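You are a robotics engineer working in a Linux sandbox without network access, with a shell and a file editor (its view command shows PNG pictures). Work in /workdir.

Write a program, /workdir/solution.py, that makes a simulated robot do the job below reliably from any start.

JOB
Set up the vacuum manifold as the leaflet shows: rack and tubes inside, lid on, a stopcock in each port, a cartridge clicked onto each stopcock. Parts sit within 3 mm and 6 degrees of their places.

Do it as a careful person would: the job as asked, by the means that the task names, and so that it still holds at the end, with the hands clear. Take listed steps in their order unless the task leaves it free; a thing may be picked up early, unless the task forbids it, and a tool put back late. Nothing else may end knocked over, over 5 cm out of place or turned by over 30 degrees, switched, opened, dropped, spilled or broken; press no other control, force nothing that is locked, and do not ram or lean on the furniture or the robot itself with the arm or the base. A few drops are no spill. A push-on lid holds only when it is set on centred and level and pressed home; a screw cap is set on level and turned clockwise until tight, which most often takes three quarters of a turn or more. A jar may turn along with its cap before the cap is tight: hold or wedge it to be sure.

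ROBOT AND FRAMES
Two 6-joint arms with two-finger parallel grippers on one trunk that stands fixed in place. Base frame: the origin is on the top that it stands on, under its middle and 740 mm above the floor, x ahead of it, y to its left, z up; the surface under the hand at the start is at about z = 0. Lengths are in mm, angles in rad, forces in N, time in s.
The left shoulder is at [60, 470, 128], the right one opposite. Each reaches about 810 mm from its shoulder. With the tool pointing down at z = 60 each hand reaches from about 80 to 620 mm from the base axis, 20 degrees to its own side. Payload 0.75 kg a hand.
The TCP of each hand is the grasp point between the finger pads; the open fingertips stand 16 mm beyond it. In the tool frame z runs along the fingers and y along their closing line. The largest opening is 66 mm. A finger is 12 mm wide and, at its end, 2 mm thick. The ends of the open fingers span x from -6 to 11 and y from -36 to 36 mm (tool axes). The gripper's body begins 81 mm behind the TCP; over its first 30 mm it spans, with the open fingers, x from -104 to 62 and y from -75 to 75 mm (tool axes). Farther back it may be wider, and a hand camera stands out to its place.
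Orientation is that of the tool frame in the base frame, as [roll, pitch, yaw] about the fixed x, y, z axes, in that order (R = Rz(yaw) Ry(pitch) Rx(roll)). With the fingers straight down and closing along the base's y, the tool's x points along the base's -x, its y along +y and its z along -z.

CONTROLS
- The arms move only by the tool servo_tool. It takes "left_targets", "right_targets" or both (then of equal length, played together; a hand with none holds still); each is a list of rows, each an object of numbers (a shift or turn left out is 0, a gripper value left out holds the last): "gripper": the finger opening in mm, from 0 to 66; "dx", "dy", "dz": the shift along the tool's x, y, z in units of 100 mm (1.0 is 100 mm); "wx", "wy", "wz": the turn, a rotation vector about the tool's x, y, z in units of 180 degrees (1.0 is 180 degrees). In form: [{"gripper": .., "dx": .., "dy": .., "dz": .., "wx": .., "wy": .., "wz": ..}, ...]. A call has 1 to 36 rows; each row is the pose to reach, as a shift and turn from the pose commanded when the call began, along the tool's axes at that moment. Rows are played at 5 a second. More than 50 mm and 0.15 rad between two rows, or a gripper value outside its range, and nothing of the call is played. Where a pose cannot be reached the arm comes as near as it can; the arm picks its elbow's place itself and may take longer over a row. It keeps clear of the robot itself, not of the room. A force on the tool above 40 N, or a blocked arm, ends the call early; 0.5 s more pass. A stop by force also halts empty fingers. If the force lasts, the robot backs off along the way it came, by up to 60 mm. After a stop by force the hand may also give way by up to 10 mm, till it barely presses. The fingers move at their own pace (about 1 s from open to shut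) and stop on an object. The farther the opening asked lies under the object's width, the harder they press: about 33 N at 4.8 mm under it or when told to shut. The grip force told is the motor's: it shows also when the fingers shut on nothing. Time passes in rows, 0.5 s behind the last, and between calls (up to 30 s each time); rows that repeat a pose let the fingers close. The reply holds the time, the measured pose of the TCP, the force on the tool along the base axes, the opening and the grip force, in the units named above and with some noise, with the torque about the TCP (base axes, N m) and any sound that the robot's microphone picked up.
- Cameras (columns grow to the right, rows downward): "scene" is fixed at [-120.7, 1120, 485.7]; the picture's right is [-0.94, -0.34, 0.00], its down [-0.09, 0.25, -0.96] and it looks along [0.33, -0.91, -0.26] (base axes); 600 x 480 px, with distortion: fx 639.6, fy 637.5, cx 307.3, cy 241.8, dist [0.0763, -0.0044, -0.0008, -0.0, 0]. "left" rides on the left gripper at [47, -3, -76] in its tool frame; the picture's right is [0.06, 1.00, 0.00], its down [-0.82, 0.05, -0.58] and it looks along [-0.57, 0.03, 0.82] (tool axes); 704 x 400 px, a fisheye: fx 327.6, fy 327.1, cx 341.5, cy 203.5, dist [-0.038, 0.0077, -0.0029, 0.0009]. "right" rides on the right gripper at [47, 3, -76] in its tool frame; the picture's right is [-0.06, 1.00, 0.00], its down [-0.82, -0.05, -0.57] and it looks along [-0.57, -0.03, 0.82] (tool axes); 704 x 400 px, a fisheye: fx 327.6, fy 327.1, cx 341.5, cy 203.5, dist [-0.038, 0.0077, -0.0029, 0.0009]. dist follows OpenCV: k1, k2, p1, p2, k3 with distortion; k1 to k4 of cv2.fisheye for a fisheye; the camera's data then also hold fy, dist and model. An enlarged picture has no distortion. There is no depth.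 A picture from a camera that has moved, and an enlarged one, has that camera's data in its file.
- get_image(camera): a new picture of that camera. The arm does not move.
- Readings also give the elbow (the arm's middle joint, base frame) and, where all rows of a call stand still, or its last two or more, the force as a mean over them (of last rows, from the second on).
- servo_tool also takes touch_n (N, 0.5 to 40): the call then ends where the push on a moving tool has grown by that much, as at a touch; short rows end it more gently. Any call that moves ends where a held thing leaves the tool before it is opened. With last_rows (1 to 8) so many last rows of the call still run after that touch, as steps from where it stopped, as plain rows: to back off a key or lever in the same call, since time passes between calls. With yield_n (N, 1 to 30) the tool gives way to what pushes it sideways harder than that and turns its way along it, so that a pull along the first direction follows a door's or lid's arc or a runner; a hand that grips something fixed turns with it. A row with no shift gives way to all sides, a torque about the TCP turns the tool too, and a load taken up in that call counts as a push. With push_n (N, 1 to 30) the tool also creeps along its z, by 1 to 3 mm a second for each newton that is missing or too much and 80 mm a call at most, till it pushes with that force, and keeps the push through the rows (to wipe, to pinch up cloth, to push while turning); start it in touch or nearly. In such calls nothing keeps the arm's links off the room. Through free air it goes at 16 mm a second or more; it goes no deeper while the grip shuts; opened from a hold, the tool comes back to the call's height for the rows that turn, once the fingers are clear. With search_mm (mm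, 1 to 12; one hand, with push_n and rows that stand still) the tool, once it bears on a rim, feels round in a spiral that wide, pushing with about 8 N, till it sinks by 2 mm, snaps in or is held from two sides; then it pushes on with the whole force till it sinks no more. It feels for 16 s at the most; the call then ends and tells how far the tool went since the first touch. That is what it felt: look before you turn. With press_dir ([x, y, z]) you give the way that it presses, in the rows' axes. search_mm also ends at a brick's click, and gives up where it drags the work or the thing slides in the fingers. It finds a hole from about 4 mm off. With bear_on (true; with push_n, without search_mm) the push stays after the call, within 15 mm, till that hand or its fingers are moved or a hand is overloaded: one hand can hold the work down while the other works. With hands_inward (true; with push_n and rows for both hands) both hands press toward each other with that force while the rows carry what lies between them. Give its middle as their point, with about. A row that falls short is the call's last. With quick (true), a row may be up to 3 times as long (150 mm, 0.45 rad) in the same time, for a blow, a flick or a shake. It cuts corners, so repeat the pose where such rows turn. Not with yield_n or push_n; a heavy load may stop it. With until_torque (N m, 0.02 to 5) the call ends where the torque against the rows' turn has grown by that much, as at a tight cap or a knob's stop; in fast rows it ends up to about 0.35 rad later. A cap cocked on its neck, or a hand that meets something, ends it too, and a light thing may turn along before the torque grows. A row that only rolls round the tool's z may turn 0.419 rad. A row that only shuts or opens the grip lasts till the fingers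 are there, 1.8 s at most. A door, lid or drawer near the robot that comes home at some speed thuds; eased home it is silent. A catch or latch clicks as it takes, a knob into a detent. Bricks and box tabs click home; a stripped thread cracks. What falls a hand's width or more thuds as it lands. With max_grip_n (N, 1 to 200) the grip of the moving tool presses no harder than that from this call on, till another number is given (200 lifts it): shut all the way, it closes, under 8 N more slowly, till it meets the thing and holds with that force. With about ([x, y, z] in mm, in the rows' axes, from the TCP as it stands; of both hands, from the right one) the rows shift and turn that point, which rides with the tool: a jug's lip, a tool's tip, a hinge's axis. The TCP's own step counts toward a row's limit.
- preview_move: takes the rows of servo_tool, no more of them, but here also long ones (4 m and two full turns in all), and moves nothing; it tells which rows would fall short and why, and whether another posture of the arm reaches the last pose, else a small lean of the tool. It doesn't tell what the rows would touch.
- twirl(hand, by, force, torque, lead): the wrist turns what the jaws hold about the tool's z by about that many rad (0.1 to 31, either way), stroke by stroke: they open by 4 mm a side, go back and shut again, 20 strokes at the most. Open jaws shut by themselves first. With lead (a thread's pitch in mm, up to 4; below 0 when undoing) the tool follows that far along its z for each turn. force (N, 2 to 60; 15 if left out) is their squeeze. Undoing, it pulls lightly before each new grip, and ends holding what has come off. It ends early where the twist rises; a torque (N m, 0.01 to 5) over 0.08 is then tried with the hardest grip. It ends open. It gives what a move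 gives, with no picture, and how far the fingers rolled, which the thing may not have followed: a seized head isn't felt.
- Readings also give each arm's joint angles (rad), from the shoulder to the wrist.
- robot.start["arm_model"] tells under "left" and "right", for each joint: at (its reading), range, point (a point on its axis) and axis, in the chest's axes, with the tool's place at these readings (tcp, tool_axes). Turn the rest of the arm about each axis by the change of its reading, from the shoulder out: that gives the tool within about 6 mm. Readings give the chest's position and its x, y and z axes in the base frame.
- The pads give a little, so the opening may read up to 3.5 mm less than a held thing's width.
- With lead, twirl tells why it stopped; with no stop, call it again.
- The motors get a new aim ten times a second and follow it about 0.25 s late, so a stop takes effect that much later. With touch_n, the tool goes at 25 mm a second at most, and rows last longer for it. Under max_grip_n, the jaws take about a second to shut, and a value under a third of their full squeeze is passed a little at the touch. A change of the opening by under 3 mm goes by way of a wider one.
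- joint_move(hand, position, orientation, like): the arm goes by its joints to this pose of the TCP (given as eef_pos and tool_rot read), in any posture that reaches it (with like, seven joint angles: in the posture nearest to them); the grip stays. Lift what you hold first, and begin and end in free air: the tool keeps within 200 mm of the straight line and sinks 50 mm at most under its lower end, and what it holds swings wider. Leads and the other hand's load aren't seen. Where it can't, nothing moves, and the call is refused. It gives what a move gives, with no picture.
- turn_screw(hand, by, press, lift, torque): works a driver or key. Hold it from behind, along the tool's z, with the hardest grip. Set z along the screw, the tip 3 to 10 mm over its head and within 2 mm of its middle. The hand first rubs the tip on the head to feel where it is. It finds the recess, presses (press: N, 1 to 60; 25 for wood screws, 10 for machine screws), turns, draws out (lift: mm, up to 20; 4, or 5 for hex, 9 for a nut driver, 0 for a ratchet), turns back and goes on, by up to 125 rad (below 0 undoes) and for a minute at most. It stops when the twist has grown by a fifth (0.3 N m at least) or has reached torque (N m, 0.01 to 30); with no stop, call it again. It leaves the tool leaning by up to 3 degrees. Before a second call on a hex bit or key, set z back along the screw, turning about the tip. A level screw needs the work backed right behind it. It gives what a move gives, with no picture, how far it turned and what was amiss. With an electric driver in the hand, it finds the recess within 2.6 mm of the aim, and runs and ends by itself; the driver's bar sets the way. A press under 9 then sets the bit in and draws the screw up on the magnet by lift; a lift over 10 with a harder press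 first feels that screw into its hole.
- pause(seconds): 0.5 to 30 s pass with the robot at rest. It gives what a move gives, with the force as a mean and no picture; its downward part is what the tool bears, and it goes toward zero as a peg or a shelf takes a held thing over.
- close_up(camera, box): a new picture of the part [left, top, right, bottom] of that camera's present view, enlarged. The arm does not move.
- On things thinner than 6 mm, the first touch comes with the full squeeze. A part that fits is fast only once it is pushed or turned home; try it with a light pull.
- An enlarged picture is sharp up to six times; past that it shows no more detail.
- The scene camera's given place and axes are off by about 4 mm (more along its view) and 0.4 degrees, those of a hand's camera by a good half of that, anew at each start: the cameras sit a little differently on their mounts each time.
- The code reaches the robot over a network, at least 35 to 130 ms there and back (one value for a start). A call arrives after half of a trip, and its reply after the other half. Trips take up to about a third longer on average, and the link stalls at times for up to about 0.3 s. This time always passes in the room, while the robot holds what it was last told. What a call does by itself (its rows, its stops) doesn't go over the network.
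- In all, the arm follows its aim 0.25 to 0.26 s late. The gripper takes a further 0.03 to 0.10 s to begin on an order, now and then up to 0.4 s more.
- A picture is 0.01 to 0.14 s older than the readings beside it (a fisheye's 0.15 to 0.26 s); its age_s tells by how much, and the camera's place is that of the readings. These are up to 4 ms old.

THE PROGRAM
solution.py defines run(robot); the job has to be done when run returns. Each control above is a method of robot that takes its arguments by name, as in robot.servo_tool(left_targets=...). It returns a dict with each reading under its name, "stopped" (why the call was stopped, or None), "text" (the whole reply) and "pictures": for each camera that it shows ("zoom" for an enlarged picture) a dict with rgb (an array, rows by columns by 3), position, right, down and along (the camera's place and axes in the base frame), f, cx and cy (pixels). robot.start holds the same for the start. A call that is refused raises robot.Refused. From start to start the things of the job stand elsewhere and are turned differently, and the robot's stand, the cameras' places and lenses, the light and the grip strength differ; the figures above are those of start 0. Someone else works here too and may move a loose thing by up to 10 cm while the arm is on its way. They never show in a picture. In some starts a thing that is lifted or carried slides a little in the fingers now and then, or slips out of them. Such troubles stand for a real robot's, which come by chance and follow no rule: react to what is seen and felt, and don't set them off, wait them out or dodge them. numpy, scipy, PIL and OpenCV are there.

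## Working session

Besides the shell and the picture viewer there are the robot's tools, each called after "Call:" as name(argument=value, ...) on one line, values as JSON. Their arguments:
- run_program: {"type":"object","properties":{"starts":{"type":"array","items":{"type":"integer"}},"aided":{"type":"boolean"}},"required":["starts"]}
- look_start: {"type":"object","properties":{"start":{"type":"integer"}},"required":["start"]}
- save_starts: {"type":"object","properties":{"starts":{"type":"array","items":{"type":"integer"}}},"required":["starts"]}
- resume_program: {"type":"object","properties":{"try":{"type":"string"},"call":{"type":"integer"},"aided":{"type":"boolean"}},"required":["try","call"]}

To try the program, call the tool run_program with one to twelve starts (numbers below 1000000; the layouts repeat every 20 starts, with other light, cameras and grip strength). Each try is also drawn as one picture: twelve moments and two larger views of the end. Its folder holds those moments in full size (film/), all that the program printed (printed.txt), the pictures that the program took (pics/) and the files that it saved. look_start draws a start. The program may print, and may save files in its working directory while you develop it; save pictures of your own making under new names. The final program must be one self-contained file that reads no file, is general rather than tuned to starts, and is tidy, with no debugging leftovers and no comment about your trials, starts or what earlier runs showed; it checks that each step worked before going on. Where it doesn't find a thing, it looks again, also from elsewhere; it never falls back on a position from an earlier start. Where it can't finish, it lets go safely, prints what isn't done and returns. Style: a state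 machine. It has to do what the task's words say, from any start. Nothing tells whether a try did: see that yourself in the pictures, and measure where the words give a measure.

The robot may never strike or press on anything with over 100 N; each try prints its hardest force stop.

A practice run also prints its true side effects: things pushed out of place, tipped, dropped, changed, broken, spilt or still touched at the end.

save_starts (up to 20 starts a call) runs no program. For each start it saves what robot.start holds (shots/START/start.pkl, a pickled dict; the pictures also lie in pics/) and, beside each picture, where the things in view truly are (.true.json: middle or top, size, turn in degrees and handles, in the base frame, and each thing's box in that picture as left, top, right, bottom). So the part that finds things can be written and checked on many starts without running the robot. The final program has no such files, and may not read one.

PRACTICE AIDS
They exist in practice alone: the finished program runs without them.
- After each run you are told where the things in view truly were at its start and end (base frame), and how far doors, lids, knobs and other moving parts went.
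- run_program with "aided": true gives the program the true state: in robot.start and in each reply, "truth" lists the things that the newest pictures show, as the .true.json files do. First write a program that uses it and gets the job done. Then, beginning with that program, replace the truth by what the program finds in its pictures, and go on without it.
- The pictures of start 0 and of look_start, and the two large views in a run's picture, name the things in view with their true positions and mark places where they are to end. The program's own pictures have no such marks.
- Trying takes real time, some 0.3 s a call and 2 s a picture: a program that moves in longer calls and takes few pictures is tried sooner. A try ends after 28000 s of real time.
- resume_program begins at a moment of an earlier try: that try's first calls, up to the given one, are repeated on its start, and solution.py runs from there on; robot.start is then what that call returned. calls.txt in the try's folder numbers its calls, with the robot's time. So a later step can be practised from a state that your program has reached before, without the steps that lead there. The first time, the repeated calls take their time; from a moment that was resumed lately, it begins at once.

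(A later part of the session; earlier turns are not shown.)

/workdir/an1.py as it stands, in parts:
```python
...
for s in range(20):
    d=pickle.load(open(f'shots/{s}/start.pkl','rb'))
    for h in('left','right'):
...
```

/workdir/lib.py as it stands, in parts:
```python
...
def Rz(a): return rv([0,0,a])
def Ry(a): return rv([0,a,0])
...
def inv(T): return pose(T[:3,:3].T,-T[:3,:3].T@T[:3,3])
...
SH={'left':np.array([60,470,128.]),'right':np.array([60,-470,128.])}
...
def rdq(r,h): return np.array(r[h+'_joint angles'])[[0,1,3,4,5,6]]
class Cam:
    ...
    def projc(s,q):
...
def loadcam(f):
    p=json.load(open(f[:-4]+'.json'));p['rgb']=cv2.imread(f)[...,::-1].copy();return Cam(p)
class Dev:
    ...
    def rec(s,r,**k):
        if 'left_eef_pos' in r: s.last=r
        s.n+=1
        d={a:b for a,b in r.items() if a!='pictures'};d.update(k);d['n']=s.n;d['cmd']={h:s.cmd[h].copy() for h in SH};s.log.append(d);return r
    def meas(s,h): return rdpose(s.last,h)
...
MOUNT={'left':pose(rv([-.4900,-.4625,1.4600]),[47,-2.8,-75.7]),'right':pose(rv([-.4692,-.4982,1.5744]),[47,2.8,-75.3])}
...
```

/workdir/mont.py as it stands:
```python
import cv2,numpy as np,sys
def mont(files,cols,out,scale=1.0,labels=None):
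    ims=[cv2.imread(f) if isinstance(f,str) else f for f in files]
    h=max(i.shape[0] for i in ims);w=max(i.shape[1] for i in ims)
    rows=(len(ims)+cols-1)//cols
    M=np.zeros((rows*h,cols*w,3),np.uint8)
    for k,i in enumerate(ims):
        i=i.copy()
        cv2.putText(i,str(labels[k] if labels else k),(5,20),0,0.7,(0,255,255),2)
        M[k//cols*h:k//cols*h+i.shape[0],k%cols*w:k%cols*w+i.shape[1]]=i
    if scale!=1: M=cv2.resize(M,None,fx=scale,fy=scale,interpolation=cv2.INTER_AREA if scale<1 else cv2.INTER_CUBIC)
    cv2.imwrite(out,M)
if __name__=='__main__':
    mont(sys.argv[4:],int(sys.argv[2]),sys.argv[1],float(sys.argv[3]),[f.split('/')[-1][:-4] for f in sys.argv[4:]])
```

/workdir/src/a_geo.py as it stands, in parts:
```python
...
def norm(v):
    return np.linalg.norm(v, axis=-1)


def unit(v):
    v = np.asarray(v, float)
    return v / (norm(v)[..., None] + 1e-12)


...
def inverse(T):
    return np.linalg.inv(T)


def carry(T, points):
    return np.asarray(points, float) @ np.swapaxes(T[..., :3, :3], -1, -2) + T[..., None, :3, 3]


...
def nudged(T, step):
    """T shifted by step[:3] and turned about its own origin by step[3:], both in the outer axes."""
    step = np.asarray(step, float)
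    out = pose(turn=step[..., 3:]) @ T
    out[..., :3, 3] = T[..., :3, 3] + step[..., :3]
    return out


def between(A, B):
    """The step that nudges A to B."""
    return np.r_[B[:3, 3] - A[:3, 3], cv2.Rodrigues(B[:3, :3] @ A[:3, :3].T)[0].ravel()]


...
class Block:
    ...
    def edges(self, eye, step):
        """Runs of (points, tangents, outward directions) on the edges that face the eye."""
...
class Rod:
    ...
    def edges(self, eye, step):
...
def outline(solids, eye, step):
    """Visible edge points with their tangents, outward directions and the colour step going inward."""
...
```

```bash
cd /workdir/src && cat > c_vis.py <<'E'


# ---------------------------------------------------------------- pictures and edge fitting

def sample(image, pixels):
    flat = pixels.reshape(-1, 2).astype(np.float32)
    rows = np.concatenate([flat, np.zeros((-len(flat) % 512, 2), np.float32)]).reshape(-1, 512, 2)
    out = cv2.remap(image, rows, None, cv2.INTER_LINEAR, borderMode=cv2.BORDER_REPLICATE)
    return out.reshape(-1, 3)[:len(flat)].reshape(pixels.shape[:-1] + (3,))


def response(step, contrast):
    """How well a measured colour step agrees with the expected one; weak ones may go either way."""
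    size = np.sqrt((step * step) @ np.float32([1, 2, 2]))
    signed = (step * unit(contrast).astype(np.float32)).sum(-1)
    sure = (np.abs(contrast[..., 0]) > .3) | (norm(contrast[..., 1:]) > .2)
    return np.where(sure, signed, np.maximum(signed, .7 * size))


class Picture:
    """A close-up. Poses handed to its methods are in the camera's frame."""

    def __init__(self, data, arm):
        self.arm, self.f, self.middle = arm, data['f'], np.array([data['cx'], data['cy']])
        rgb = cv2.GaussianBlur(np.asarray(data['rgb'], np.float32), (0, 0), .8)
        plain = rgb[::6, ::6].reshape(-1, 3)
        plain = plain[(plain.min(1) > 40) & (plain.max(1) < np.minimum(250, 1.35 * plain.min(1)))]
        white = np.median(plain / plain.mean(1, keepdims=True), 0) if len(plain) > 200 else np.ones(3)
        mix = np.array([[1 / 3, 1 / 3, 1 / 3], [1, -1, 0], [.5, .5, -1]]) / white
        self.levels = [cv2.transform(rgb, mix)]
        for _ in range(4):
            self.levels.append(cv2.pyrDown(self.levels[-1]))
        self.free = np.zeros(rgb.shape[:2], np.uint8)
        self.free[3:-3, 3:-3] = 1

    def pixels(self, points):
        return points[..., :2] * (self.f / np.maximum(points[..., 2:], 2)) + self.middle.astype(points.dtype)

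    def rays(self, pixels):
        flat = (np.asarray(pixels, float) - self.middle) / self.f
        return unit(np.concatenate([flat, np.ones_like(flat[..., :1])], -1))

    def cover(self, solids, M, margin):
        """Marks what these solids hide."""
        for solid in solids:
            corners = carry(M, solid.corners)
            hull = cv2.convexHull(self.pixels(corners).astype(np.int32))
            cv2.fillConvexPoly(self.free, hull, 0)
            cv2.polylines(self.free, [hull], True, 0, int(2 * margin * self.f / 100) + 1)

    def shows(self, pixels):
        rows, columns = self.free.shape
        return self.free[np.clip(pixels[..., 1], 0, rows - 1).astype(int),
                         np.clip(pixels[..., 0], 0, columns - 1).astype(int)] > 0

    def coloured(self, paint):
        light, red, yellow = np.moveaxis(self.levels[0], -1, 0)
        red, yellow = red / (light + 15), yellow / (light + 15)
        return (self.free > 0) & {
            'red': (red > .42) & (red > 1.15 * yellow), 'green': (red < -.27) & (yellow > -.12),
            'blue': (yellow < -.36) & (red < -.1), 'brass': (yellow > .42) & (red > .1) & (red < .8 * yellow)}[paint]

    def blobs(self, paint):
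        """Sight lines to the patches of that colour, with their solid angles."""
        _, _, stats, middles = cv2.connectedComponentsWithStats(self.coloured(paint).astype(np.uint8))
        return [(ray, area * ray[2] ** 3 / self.f ** 2)
                for ray, area in zip(self.rays(middles[1:]), stats[1:, 4]) if area >= 6]

    def support(self, poses, points, side, contrast, blur):
        """For each pose, the mean evidence for these edge points when looking blur mm to both sides."""
        spread = blur * self.f / np.median(poses[:, 2, 3])
        level = int(np.clip(np.log2(spread) + .3, 0, len(self.levels) - 1))
        poses = poses.astype(np.float32)
        inner, outer = (self.pixels(np.float32(points + sign * blur * side) @ poses[:, :3, :3].transpose(0, 2, 1)
                                    + poses[:, None, :3, 3]) for sign in (-1, 1))
        a, b = (sample(self.levels[level], at / 2 ** level) for at in (inner, outer))
        evidence = response((a - b) / ((a + b)[..., :1] / 2 + 15), contrast)
        return (np.tanh(evidence / .2) * (self.shows(inner) & self.shows(outer))).mean(1)


class Fit:
    """Draws a model's edges onto those in the picture, from the pose M and within the prior (M0, S)."""

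    def __init__(self, picture, edges, M, M0, S, reaches):
        self.M, self.matched, self.count, self.colour = M, 0., 0, 0.
        stiffness = np.linalg.inv(S + 1e-8 * np.eye(6))
        for reach in reaches:
            points, tangents, side, contrast = edges(self.M)
            arms = points @ self.M[:3, :3].T
            seen = arms + self.M[:3, 3]
            at = picture.pixels(seen)
            keep = picture.shows(at)
            if keep.sum() < 8:
                self.count = 0
                return
            arms, seen, at, contrast = arms[keep], seen[keep], at[keep], contrast[keep]
            along = unit(picture.pixels(seen + .1 * tangents[keep] @ self.M[:3, :3].T) - at)
            across = along[:, ::-1] * [-1, 1]
            outward = picture.pixels(seen + .1 * side[keep] @ self.M[:3, :3].T) - at
            across *= np.where((outward * across).sum(1) < 0, -1, 1)[:, None]
            offsets, strength = self.peaks(picture, at, along, across, contrast, reach + 2)
            slope = np.c_[across, -(across * seen[:, :2]).sum(1) / seen[:, 2]] * picture.f / seen[:, 2:]
            J = np.c_[slope, np.cross(arms, slope)]
            step, rows, astray = np.zeros(6), np.arange(len(J)), between(M0, self.M)
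            for scale in np.geomspace(reach, max(reach / 3, .7), 4):
                weights = strength / (1 + ((offsets - (J @ step)[:, None]) / scale) ** 2) ** 2
                best = weights.argmax(1)
                weighted = J.T * weights[rows, best] * (.15 / scale ** 2)
                self.H, pull = weighted @ J, weighted @ offsets[rows, best]
                step = np.linalg.solve(self.H + stiffness, pull - stiffness @ astray)
            self.M, self.pull = nudged(self.M, step), pull - self.H @ step
        tolerance = max(1.1, .2 * picture.f / self.M[2, 3])
        good = (np.abs(offsets[rows, best] - J @ step) < tolerance) & (strength[rows, best] > 0)
        bright = norm(contrast[:, 1:]) > .35
        self.count, self.matched = len(J), good.mean()
        self.colour = good[bright].mean() if bright.sum() > 5 else self.matched
        self.merit = (good * np.sqrt(strength[rows, best])).sum() / (len(J) + 10)
        astray = between(M0, self.M)
        self.surprise = astray @ stiffness @ astray

    @staticmethod
    def peaks(picture, at, along, across, contrast, reach):
        """The candidate edges on a short line across each model edge: offsets in pixels, and weights."""
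        line = at[:, None] + np.arange(-reach - 2, reach + 3)[:, None] * across[:, None]
        profile = sum(sample(picture.levels[0], line + d * along[:, None]) for d in (-1.5, 0, 1.5)) / 3
        step = (profile[:, :-2] - profile[:, 2:]) / (profile[..., :1].mean(1, keepdims=True) + 15)
        r = response(step, contrast[:, None]) * picture.shows(line[:, 1:-1])
        a, b, c = r[:, :-2], r[:, 1:-1], r[:, 2:]
        peak = (b > a) & (b >= c) & (b > .02)
        offsets = np.arange(-reach, reach + 1) + peak * .5 * (a - c) / np.where(peak, a - 2 * b + c, 1)
        b = b * peak
        return offsets, np.clip(b / .2, 0, 1) ** .7 * np.sqrt(b / (b.max(1, keepdims=True) + 1e-6))
E
cd /workdir && cat > dv.py <<'E'
import json,pickle,glob,sys,time
exec(open('/workdir/src/a_geo.py').read());exec(open('/workdir/src/c_vis.py').read())
from mont import mont
import lib
np.set_printoptions(precision=2,suppress=True,linewidth=200)
def load(f):
    p=json.load(open(f[:-4]+'.json'));p['rgb']=cv2.imread(f)[...,::-1].copy();return p
def edger(solids,pic,px=5):
    return lambda M: outline(solids,inverse(M)[:3,3],max(px*norm(M[:3,3])/pic.f,.3))
def overlay(rgb,pic,items,k=1.,crop=False,gamma=1):
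    img=(255*(rgb[...,::-1]/255.)**gamma).astype(np.uint8);img=cv2.resize(img,None,fx=k,fy=k,interpolation=cv2.INTER_CUBIC if k>1 else cv2.INTER_AREA);al=[]
    for it in items:
        solids,M=it[:2];col=it[2] if len(it)>2 else (0,255,0)
        P=outline(solids,inverse(M)[:3,3],max(5*norm(M[:3,3])/pic.f/k,.2))[0];u=pic.pixels(carry(M,P));u=(u[pic.shows(u)]+.5)*k-.5;al.append(u)
        for p in u: cv2.circle(img,(int(p[0]*16),int(p[1]*16)),10,col,-1,cv2.LINE_AA,4)
    if crop and len(np.concatenate(al)):
        u=np.concatenate(al);a=np.maximum(u.min(0)-25,0).astype(int);b=(u.max(0)+25).astype(int);img=img[a[1]:b[1],a[0]:b[0]]
    return img
def shape(make,p0,views,iters=4,prior=.05,verbose=False):
    "views: dicts pic,M,S,(M0),(args); joint refinement of shape parameters"
    from scipy.spatial import cKDTree
    p=np.array(p0,float)
    for it in range(iters):
        A=np.eye(len(p))*prior;b=prior*(np.array(p0)-p)
        for v in views:
            pic=v['pic'];mk=lambda p:make(*p,**v.get('args',{}));sol=mk(p);M0=v.get('M0',v['M'])
            F=Fit(pic,edger(sol,pic),v['M'],M0,v['S'],(6,3,2))
            if not F.count: continue
            M=v['M']=F.M;v['fit']=F;eye=inverse(M)[:3,3]
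            P,T,S,C=edger(sol,pic)(M);Q=carry(M,P);at=pic.pixels(Q);k=pic.shows(at);P,T,S,C,Q,at=P[k],T[k],S[k],C[k],Q[k],at[k]
            al=unit(pic.pixels(carry(M,P+.1*T))-at);n=al[:,::-1]*[-1,1];n*=np.sign(((pic.pixels(carry(M,P+.1*S))-at)*n).sum(1))[:,None]
            off,st=Fit.peaks(pic,at,al,n,C,8);sg=3 if it<iters-2 else 1.5;w=st/(1+(off/sg)**2)**2;j=w.argmax(1);r=np.arange(len(P));w=w[r,j];e=off[r,j]
            sl=np.c_[n,-(n*Q[:,:2]).sum(1)/Q[:,2]]*pic.f/Q[:,2:];J=np.c_[sl,np.cross(Q-M[:3,3],sl)];Js=[]
            def cloud(sol):
                E=[x for s in sol for x in s.edges(eye,.25)];return np.concatenate([x[0] for x in E]),np.concatenate([x[1] for x in E])
            for i in range(len(p)):
                pp=p.copy();pp[i]+=.1;Pc,Tc=cloud(mk(pp));jj=cKDTree(Pc).query(P)[1];d=Pc[jj]-P;d-=(d*Tc[jj]).sum(1)[:,None]*Tc[jj];d[norm(d)>.4]=0;d[norm(d)<.006]=0
                Js.append(((d@M[:3,:3].T)*sl).sum(1)/.1)
            Js=np.array(Js).T;W=w*.15;Si=np.linalg.inv(v['S']);Hi=np.linalg.inv((J.T*W)@J+Si);B=(Js.T*W)@J
            A+=(Js.T*W)@Js-B@Hi@B.T;b+=(Js.T*W)@e-B@Hi@((J.T*W)@e-Si@between(M0,M))
        p+=np.linalg.solve(A,b)
        if verbose: print(p)
    return p,np.sqrt(np.diag(np.linalg.inv(A)))
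E
cat > an9.py <<'E'
from dv import *
def fingers(zt=16,x0=-3.5,x1=8.5,t0=1.5,a0=-11,a1=16,t1=9,y0=0,y1=.3,gap=66):
    return [Block((a0,gap/2+y1,zt-20),(a1,gap/2+t1,zt),top=(x0,gap/2+y0,x1,gap/2+t0)),Block((a0,-gap/2-t1,zt-20),(a1,-gap/2-y1,zt),top=(x0,-gap/2-t0,x1,-gap/2-y0))]
for b in (): pass
_B=Block
def Block(l,h,top): return _B(l,h,'dark',False,top)
views=[]
def add(p,h,gap,S):
    pic=Picture(p,None);M=inverse(lib.MOUNT[h])
    v,u=np.mgrid[:pic.free.shape[0],:pic.free.shape[1]];d=pic.rays(np.stack([u,v],-1))@M[:3,:3];o=lib.MOUNT[h][:3,3]
    pic.free&=(d[...,0]/d[...,2]>-.68).astype(np.uint8)&(np.abs(d[...,1]/d[...,2]*85+o[1])<gap/2+10).astype(np.uint8)
    mv=nudged(M,np.c_[np.random.normal(0,2.5,(1500,3)),np.zeros((1500,3))]);P,T,Sd,C=edger(fingers(gap=gap),pic)(M)
    A=mv[pic.support(mv,P,Sd,C,1).argmax()];F=Fit(pic,edger(fingers(gap=gap),pic),A,M,S,(8,5,3))
    if F.count: views.append(dict(pic=pic,M=F.M,M0=M,S=S,args=dict(gap=gap),rgb=p['rgb'],h=h,q=F.matched))
S=np.diag(np.array([2.5,2.5,2.5,.004,.004,.004])**2)
L=pickle.load(open('runs/010_start2/log.pkl','rb'));gaps=[l['right_finger_gap'] for l in L if l['n'] in(30,33,36,39,42,29,32,35,38,41) and 'right_finger_gap' in l];print(gaps)
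for s in range(20):
    d=pickle.load(open(f'shots/{s}/start.pkl','rb'))
    for h in('left','right'):
        c=lib.Cam(d['pictures'][h]);v,u=np.mgrid[:300,:700];uv=c.projc(np.stack([(u-350)/650,(v-250)/650,np.ones(u.shape)],-1)).astype(np.float32)
        add(dict(rgb=cv2.remap(c.rgb,uv[...,0],uv[...,1],cv2.INTER_CUBIC),f=650,cx=350,cy=250),h,66,S)
print(np.array([v['q'] for v in views]))
for n,g in ((35,66),(36,66),(38,40),(39,40),(42,24),(43,24),(45,12),(46,12)): add(load(f'runs/010_start2/pics/0{n}_zoom.png'),'right',g,S)
p=[16,-3.5,8.5,1.5,-11,16,9,0,.3]
p,sd=shape(fingers,p,views[-8:],6);print(p,sd)
for v in views[-8:]: print(between(inverse(v['M0']),inverse(v['M']))*[1,1,1,57,57,57],round(v['fit'].matched,2))
D=[]
for v in views[:-8]:
    F=Fit(v['pic'],edger(fingers(*p),v['pic']),v['M'],v['M0'],S,(8,5,3,2))
    if F.count and F.matched>.6: D.append(between(inverse(v['M0']),inverse(F.M))[:3])
D=np.array(D);print(len(D),D.mean(0),D.std(0))
mont([overlay(v['rgb'],v['pic'],[(fingers(*p,**v['args']),v['M'])],1,True) for v in views[-7::2]],2,'v/a.png')
E
python3 an9.py
```

```text
[66.1, 40.3, 24.1, 12.1, 0.1]
[0.52 0.28 0.37 0.28 0.27 0.32 0.27 0.23 0.38 0.38 0.35 0.37 0.27 0.25 0.35 0.25 0.38 0.39 0.32 0.24 0.29 0.41 0.31 0.27 0.35 0.2  0.3  0.32 0.2  0.27 0.18 0.28 0.16 0.43 0.36 0.35 0.38 0.27 0.21
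 0.29]
[ 17.52  -3.68   6.43   1.52 -10.73   9.37  13.13  -0.1    1.9 ] [1.22 0.85 0.79 0.2  0.91 1.02 1.73 0.12 0.15]
[ 0.3  -0.39 -0.02 -0.13  0.    0.26] 1.0
[ 0.3  -0.39  0.   -0.13  0.    0.26] 1.0
[ 0.34 -0.43 -0.   -0.12 -0.    0.22] 1.0
[ 0.36 -0.42 -0.06 -0.16  0.01  0.31] 1.0
[ 0.38 -0.46  0.02 -0.1   0.    0.15] 1.0
[ 0.45 -0.5  -0.15 -0.2   0.01  0.3 ] 1.0
[ 0.41 -0.48  0.04 -0.08  0.    0.09] 1.0
[ 0.56 -0.68 -0.34 -0.23  0.03  0.15] 1.0
9 [-0.44  0.05  0.71] [2.26 1.57 1.35]
```

View /workdir/v/a.png

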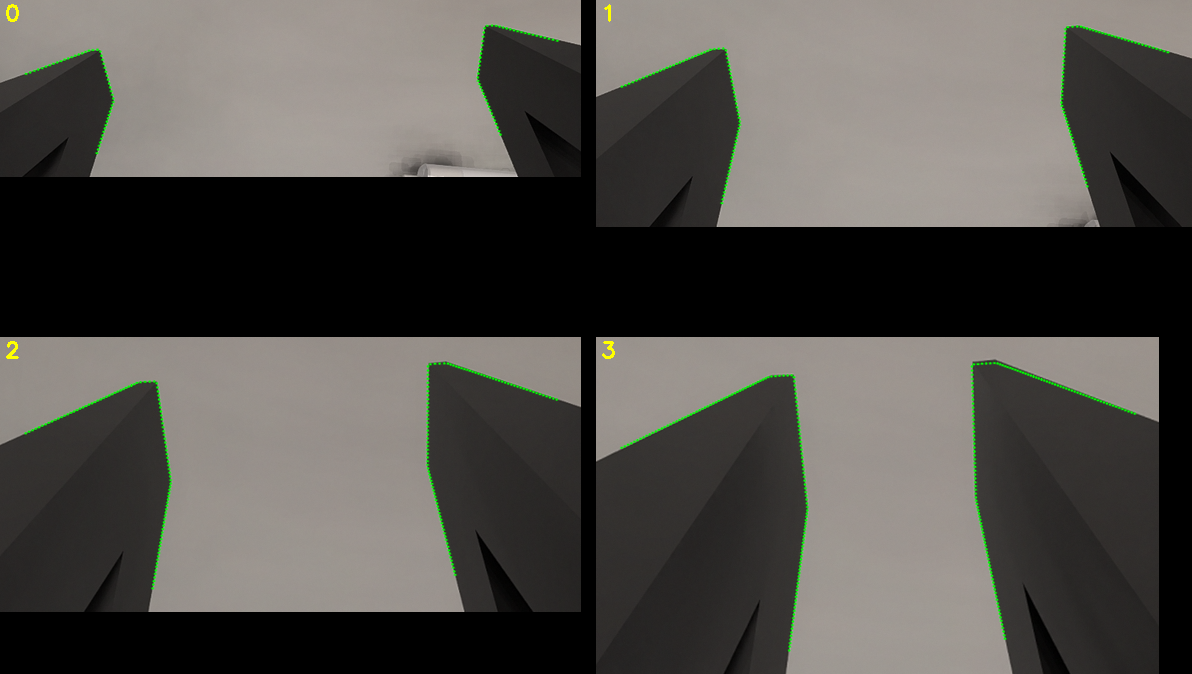

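```bash
cd /workdir && python3 - <<'E'
s=open('an9.py').read()
s=s.replace("zt=16,x0=-3.5,x1=8.5,t0=1.5,a0=-11,a1=16,t1=9,y0=0,y1=.3","zt=17.5,x0=-3.7,x1=6.4,t0=1.5,a0=-10.7,a1=9.4,t1=13.1,y0=-.1,y1=1.9").replace("p=[16,-3.5,8.5,1.5,-11,16,9,0,.3]","p=[17.5,-3.7,6.4,1.5,-10.7,9.4,13.1,-.1,1.9]").replace("views[-8:],6)","views[-8:]+[v for v in views[:-8] if v['q']>.75],10,.01)").replace("F.matched>.6","F.matched>.75").replace("print(np.array([v['q'] for v in views]))","").replace("D.append(between(inverse(v['M0']),inverse(F.M))[:3])","D.append(np.r_[between(inverse(v['M0']),inverse(F.M))[:3],v['h']=='left'])").replace("print(len(D),D.mean(0),D.std(0))","print(len(D),D.mean(0),D.std(0),D[D[:,3]>0].mean(0),D[D[:,3]==0].mean(0))")
open('an9.py','w').write(s)
E
python3 an9.py
```

```text
[66.1, 40.3, 24.1, 12.1, 0.1]
[15.99 -1.79  8.11  1.49 -9.05 11.7  11.47 -0.25  1.78] [0.57 0.45 0.43 0.16 0.46 0.49 0.73 0.09 0.1 ]
[ 1.87 -0.39 -1.13 -0.13  0.    0.27] 1.0
[ 1.87 -0.39 -1.12 -0.13  0.01  0.28] 1.0
[ 1.76 -0.45 -0.86 -0.13  0.    0.22] 1.0
[ 1.79 -0.44 -0.92 -0.17  0.01  0.32] 1.0
[ 1.57 -0.49 -0.37 -0.11  0.    0.15] 1.0
[ 1.65 -0.54 -0.57 -0.2   0.01  0.29] 1.0
[ 1.07 -0.54  0.79 -0.08  0.    0.08] 1.0
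[ 1.23 -0.63  0.48 -0.15 -0.03  0.12] 1.0
31 [-0.37  0.21  0.39  0.48] [2.07 1.21 1.71 0.5 ] [-0.13  0.04  1.    1.  ] [-0.59  0.36 -0.17  0.  ]
```

```bash
cd /workdir && python3 - <<'E'
from lib import *
import glob
best=[]
for f in sorted(glob.glob('runs/*/log.pkl')):
    for l in pickle.load(open(f,'rb')):
        if 'right_elbow' in l:
            q=rdq(l,'right');c=SH['right']+Rz(q[0])@Ry(q[1])@[0,0,300]
            if l['stopped'] or c[1]<-575: best.append((f[5:17],l['n'],np.round(c),l['right_elbow'],q[:3],(l['stopped'] or '')[:40]))
for b in best[:14]: print(*b)
c=loadcam('runs/009_start2/pics/029_zoom.png')
E
python3 -c "
from lib import *
import os
os.chdir('/workdir')
from mont import mont
a=cv2.imread('runs/010_start2/pics/086_zoom.png')[200:620,330:704];b=cv2.imread('start0/pics/000_scene.png')[40:300,180:600];b=cv2.resize(b,None,fx=2,fy=2,interpolation=cv2.INTER_CUBIC)
M=np.zeros((520,1214,3),np.uint8);M[:420,:374]=a;M[:,374:]=b;cv2.imwrite('v/a.png',(255*(M/255)**.7).astype(np.uint8))"
```

```text
005_start1/l 9 [ -95. -588.  356.] [-58.8, -561.9, 395.8] [ 0.65 -0.71  2.48] stopped in row 6 (right hand): the arm w
005_start1/l 21 [  36. -615.  390.] [45.8, -563.7, 416.5] [ 1.41 -0.51  2.2 ] 
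005_start1/l 23 [  35. -620.  387.] [43.1, -568.5, 416.4] [ 1.4  -0.53  2.23] stopped in row 3 (right hand): the arm w
005_start10/ 9 [ -95. -587.  356.] [-58.4, -562.2, 396.7] [ 0.65 -0.7   2.48] stopped in row 6 (right hand): the arm w
005_start10/ 21 [  36. -615.  390.] [46.3, -564.2, 419.2] [ 1.41 -0.51  2.2 ] 
005_start10/ 23 [  33. -622.  385.] [44.1, -572.0, 418.5] [ 1.4  -0.54  2.24] stopped in row 3 (right hand): the arm w
005_start13/ 9 [ -94. -593.  354.] [-56.8, -564.1, 393.8] [ 0.68 -0.72  2.49] stopped in row 6 (right hand): the arm w
005_start13/ 21 [  37. -610.  392.] [45.0, -557.9, 422.7] [ 1.41 -0.49  2.18] 
005_start13/ 23 [  35. -617.  388.] [47.5, -563.4, 419.9] [ 1.4  -0.52  2.23] stopped in row 3 (right hand): the arm w
005_start2/l 9 [ -94. -590.  356.] [-57.7, -562.2, 393.2] [ 0.66 -0.71  2.48] stopped in row 6 (right hand): the arm w
005_start2/l 21 [  37. -613.  391.] [44.4, -563.0, 422.8] [ 1.41 -0.5   2.19] 
005_start2/l 23 [  33. -621.  386.] [42.7, -569.0, 414.9] [ 1.4  -0.54  2.23] stopped in row 3 (right hand): the arm w
005_start22/ 9 [ -92. -590.  357.] [-57.9, -563.7, 395.2] [ 0.67 -0.7   2.48] stopped in row 6 (right hand): the arm w
005_start22/ 21 [  36. -609.  393.] [46.3, -554.6, 421.8] [ 1.4  -0.49  2.19] 
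```

View /workdir/v/a.png

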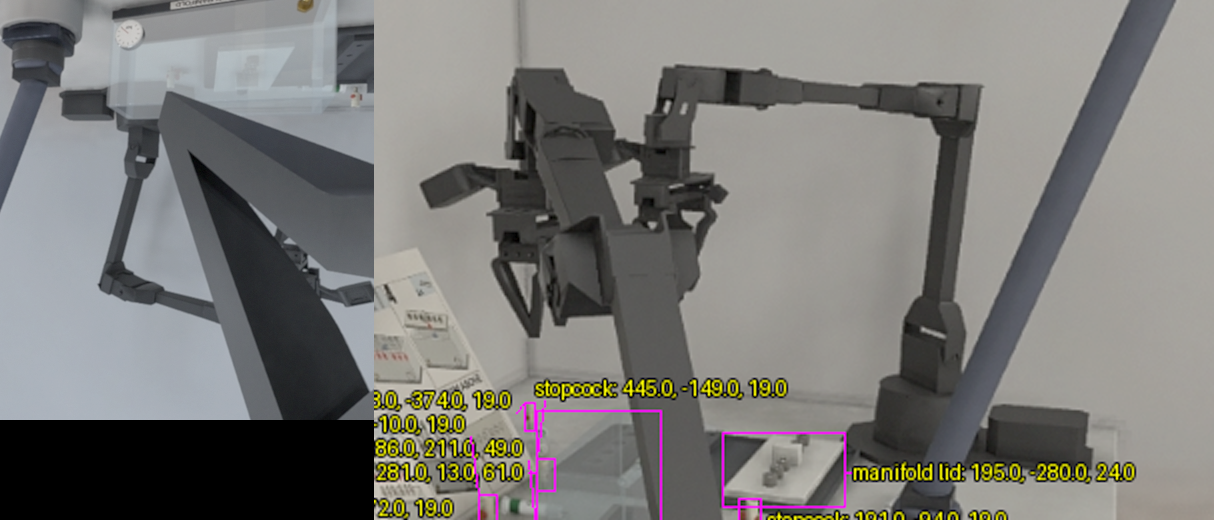

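```bash
cd /workdir; ls; ls src runs; cat src/a_geo.py
```

```text
__pycache__
alltrue.py
an1.py
an2.py
an3.py
an4.py
an5.py
an6.py
an7.py
an8.py
an9.py
calib1.pkl
dv.py
lib.py
meas.py
mont.py
pics
runs
shots
solution.py
src
start0
v
vis.py
runs:
002_start1
003_start4
004_start2
005_start1
005_start10
005_start13
005_start2
005_start22
005_start33
006_start13
007_start1
008_start1
008_start2
008_start21
009_start2
010_start2

src:
a_geo.py
c_vis.py
"""Sets up the vacuum manifold: rack, tubes, lid, stopcocks, cartridges, in that order.

Things are found by fitting the edges of simple solid models to hand-camera close-ups. One Kalman
filter holds their poses together with the arms' joint errors and the cameras' mounting errors.
A state machine (class Job) takes each part through look, grasp, carry, align, insert and check.
Lengths are in mm, angles in rad, forces in N.
"""
import itertools
from functools import lru_cache

import cv2
import numpy as np

DEG = np.pi / 180
X, Y, Z = np.eye(3)


class Trouble(Exception):
    """A step did not work."""


# ---------------------------------------------------------------- poses (single or stacked)

def norm(v):
    return np.linalg.norm(v, axis=-1)


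def unit(v):
    v = np.asarray(v, float)
    return v / (norm(v)[..., None] + 1e-12)


def skew(v):
    return np.cross(np.eye(3), np.asarray(v, float)[..., None, :])


def pose(shift=(0, 0, 0), turn=(0, 0, 0)):
    """The pose with this origin and rotation vector."""
    shift, turn = np.broadcast_arrays(np.asarray(shift, float), np.asarray(turn, float))
    angle, k = norm(turn)[..., None, None], skew(unit(turn))
    T = np.zeros(shift.shape[:-1] + (4, 4))
    T[..., :3, :3] = np.eye(3) + np.sin(angle) * k + (1 - np.cos(angle)) * k @ k
    T[..., :3, 3], T[..., 3, 3] = shift, 1
    return T


def turned(axis, angle):
    return pose(turn=np.multiply.outer(angle, axis))


def inverse(T):
    return np.linalg.inv(T)


def carry(T, points):
    return np.asarray(points, float) @ np.swapaxes(T[..., :3, :3], -1, -2) + T[..., None, :3, 3]


def place(T, point):
    return T[..., :3, :3] @ np.asarray(point, float) + T[..., :3, 3]


def nudged(T, step):
    """T shifted by step[:3] and turned about its own origin by step[3:], both in the outer axes."""
    step = np.asarray(step, float)
    out = pose(turn=step[..., 3:]) @ T
    out[..., :3, 3] = T[..., :3, 3] + step[..., :3]
    return out


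def between(A, B):
    """The step that nudges A to B."""
    return np.r_[B[:3, 3] - A[:3, 3], cv2.Rodrigues(B[:3, :3] @ A[:3, :3].T)[0].ravel()]


def heading(v):
    return np.arctan2(v[..., 1], v[..., 0])


def grid(*axes):
    return np.array(list(itertools.product(*axes)), float)


def pointing(yaw, tilt):
    """The tool turned fingers down and back towards yaw; tilt > 0 swings the fingers that way."""
    return turned(Z, yaw) @ turned(Y, np.pi - np.asarray(tilt))


# ---------------------------------------------------------------- solids

PAINT = {  # brightness, red - green, yellow - blue: against the table top
    'white': (.25, 0, 0), 'grey': (-.35, 0, 0), 'dark': (-.7, 0, 0), 'hole': (-1.2, 0, 0), 'glass': (0, 0, 0),
    'blue': (-.4, -.25, -.5), 'green': (-.5, -.45, .1), 'red': (-.4, .65, .37), 'cream': (0, .1, .25),
    'brass': (-.2, .25, .6)}


class Block:
    """A box, or with top = (x0, y0, x1, y1) a box that tapers to that rectangle."""

    def __init__(self, low, high, paint='dark', creases=True, top=None):
        self.paint, self.creases = paint, creases
        ends = [(low[0], low[1], high[0], high[1]), top or (low[0], low[1], high[0], high[1])]
        c = np.array([[[(ends[k][2 * i], ends[k][2 * j + 1], (low[2], high[2])[k]) for k in (0, 1)]
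                       for j in (0, 1)] for i in (0, 1)], float)
        self.corners = c.reshape(-1, 3)
        faces = [np.take(c, side, axis) for axis in range(3) for side in (0, 1)]
        normals = unit([np.cross(f[1, 0] - f[0, 0], f[0, 1] - f[0, 0]) for f in faces])
        middles = np.array([f.mean((0, 1)) for f in faces])
        self.normals = normals * np.sign(((middles - self.corners.mean(0)) * normals).sum(1))[:, None]
        self.levels = (middles * self.normals).sum(1)
        self.rims = [(np.take(np.take(c, j, b), i, a), 2 * a + i, 2 * b + j)
                     for a, b in ((0, 1), (0, 2), (1, 2)) for i in (0, 1) for j in (0, 1)]

    def edges(self, eye, step):
        """Runs of (points, tangents, outward directions) on the edges that face the eye."""
        facing = self.normals @ eye > self.levels
        for (a, b), f, g in self.rims:
            if self.paint == 'glass' or facing[f] != facing[g] or (facing[f] and self.creases):
                n = int(norm(b - a) / step + .7)
                along = (np.arange(n)[:, None] + .5) / max(n, 1)
                yield a + along * (b - a), unit(b - a) + 0 * along, self.normals[f] + self.normals[g] + 0 * along

    def hit(self, eye, rays, shrink):
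        """Where eye + t * ray enters the solid."""
        slope = self.normals @ rays.T + 1e-12
        t = (self.levels - shrink - self.normals @ eye)[:, None] / slope
        enter, leave = np.where(slope < 0, t, -np.inf).max(0), np.where(slope > 0, t, np.inf).min(0)
        return np.where((enter < leave) & (leave > 0), enter, np.inf)

    def distance(self, points):
        out = self.normals @ points.T - self.levels[:, None]
        out = np.maximum(out[0::2], out[1::2])
        return np.sqrt((np.maximum(out, 0) ** 2).sum(0)) + np.minimum(out.max(0), 0)


class Rod:
    """A cylinder from a to b; ends tells which of its two circles show as edges."""

    def __init__(self, a, b, radius, paint='dark', ends=(True, True)):
        self.a, self.b, self.radius, self.paint, self.ends = np.array(a, float), np.array(b, float), radius, paint, ends
        self.length, self.axis = norm(self.b - self.a), unit(self.b - self.a)
        u = unit(np.cross(self.axis, Y if abs(self.axis[1]) < .9 else X))
        self.across = np.array([u, np.cross(self.axis, u)])
        self.corners = np.concatenate([end + radius * self.ring(8) for end in (self.a, self.b)])

    def ring(self, n):
        angle = (np.arange(n) + .5) * 2 * np.pi / n
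        return np.c_[np.cos(angle), np.sin(angle)] @ self.across

    def edges(self, eye, step):
        ring, flat = self.ring(max(int(2 * np.pi * self.radius / step), 4)), self.length < .1
        for end, out, shows in zip((self.a, self.b), (-self.axis, self.axis), self.ends):
            if shows:
                seen = ring[((ring @ (eye - end) > self.radius) & (not flat)) | (out @ (eye - end) > 0)]
                yield end + self.radius * seen, np.cross(self.axis, seen), seen + out * (not flat)
        aside = (eye - self.a) @ self.across.T @ self.across
        if not flat and norm(aside) > self.radius:
            n, cos = int(self.length / step + .7), self.radius / norm(aside)
            along = (np.arange(n)[:, None] + .5) / max(n, 1)
            for side in (-1, 1):
                out = unit(aside) * cos + side * np.cross(self.axis, unit(aside)) * np.sqrt(1 - cos * cos)
                yield self.a + self.radius * out + along * (self.b - self.a), self.axis + 0 * along, out + 0 * along

    def hit(self, eye, rays, shrink):
        start, aside, slope = self.across @ (eye - self.a), rays @ self.across.T, rays @ self.axis + 1e-12
        a, b = (aside * aside).sum(1) + 1e-12, aside @ start
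        square = b * b - a * (start @ start - (self.radius - shrink) ** 2)
        root, inset = np.sqrt(np.maximum(square, 0)), min(shrink, self.length / 3)
        caps = (np.array([[inset], [self.length - inset]]) - self.axis @ (eye - self.a)) / slope
        enter, leave = np.maximum((-b - root) / a, caps.min(0)), np.minimum((-b + root) / a, caps.max(0))
        return np.where((square > 0) & (enter < leave) & (leave > 0), enter, np.inf)

    def distance(self, points):
        u, v, w = np.r_[self.across, [self.axis]] @ (points - self.a).T
        out, past = np.hypot(u, v) - self.radius, np.abs(w - self.length / 2) - self.length / 2
        return np.hypot(np.maximum(out, 0), np.maximum(past, 0)) + np.minimum(np.maximum(out, past), 0)


def slab(x, y, z0, z1, paint='dark', creases=True, at=(0, 0)):
    return Block((at[0] - x, at[1] - y, z0), (at[0] + x, at[1] + y, z1), paint, creases)


def post(radius, z0, z1, paint='dark', ends=(True, True), at=(0, 0)):
    return Rod((*at, z0), (*at, z1), radius, paint, ends)


def disc(radius, z, paint='hole', at=(0, 0)):
    return post(radius, z - .02, z + .04, paint, (False, True), at)


def first_hit(solids, eye, points, shrink=0.):
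    """How far along each sight line to the points the first solid comes, and which one it is."""
    t = np.array([s.hit(eye, points - eye, shrink) if s.paint != 'glass' else np.full(len(points), np.inf)
                  for s in solids])
    return t.min(0), t.argmin(0)


def outline(solids, eye, step):
    """Visible edge points with their tangents, outward directions and the colour step going inward."""
    runs = [(*run, np.full(len(run[0]), i)) for i, s in enumerate(solids) for run in s.edges(eye, step)]
    points, tangents, out, owner = (np.concatenate(column) for column in zip(*runs))
    side = unit(np.cross(tangents, points - eye))
    side *= np.where((side * out).sum(1) < 0, -1, 1)[:, None]
    seen = first_hit(solids, eye, points, .1)[0] > 1 - .15 / norm(points - eye)
    points, tangents, side, owner = points[seen], tangents[seen], side[seen], owner[seen]
    t, which = first_hit(solids, eye, np.r_[points - .3 * side, points + .3 * side])
    paints = np.array([PAINT[s.paint] for s in solids], float)
    inner, outer = np.split(np.where(np.isfinite(t)[:, None], paints[which], 0), 2)
    contrast = inner - outer
    contrast[norm(contrast[:, 1:]) > .2, 0] = 0
    return points, tangents, side, contrast
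```

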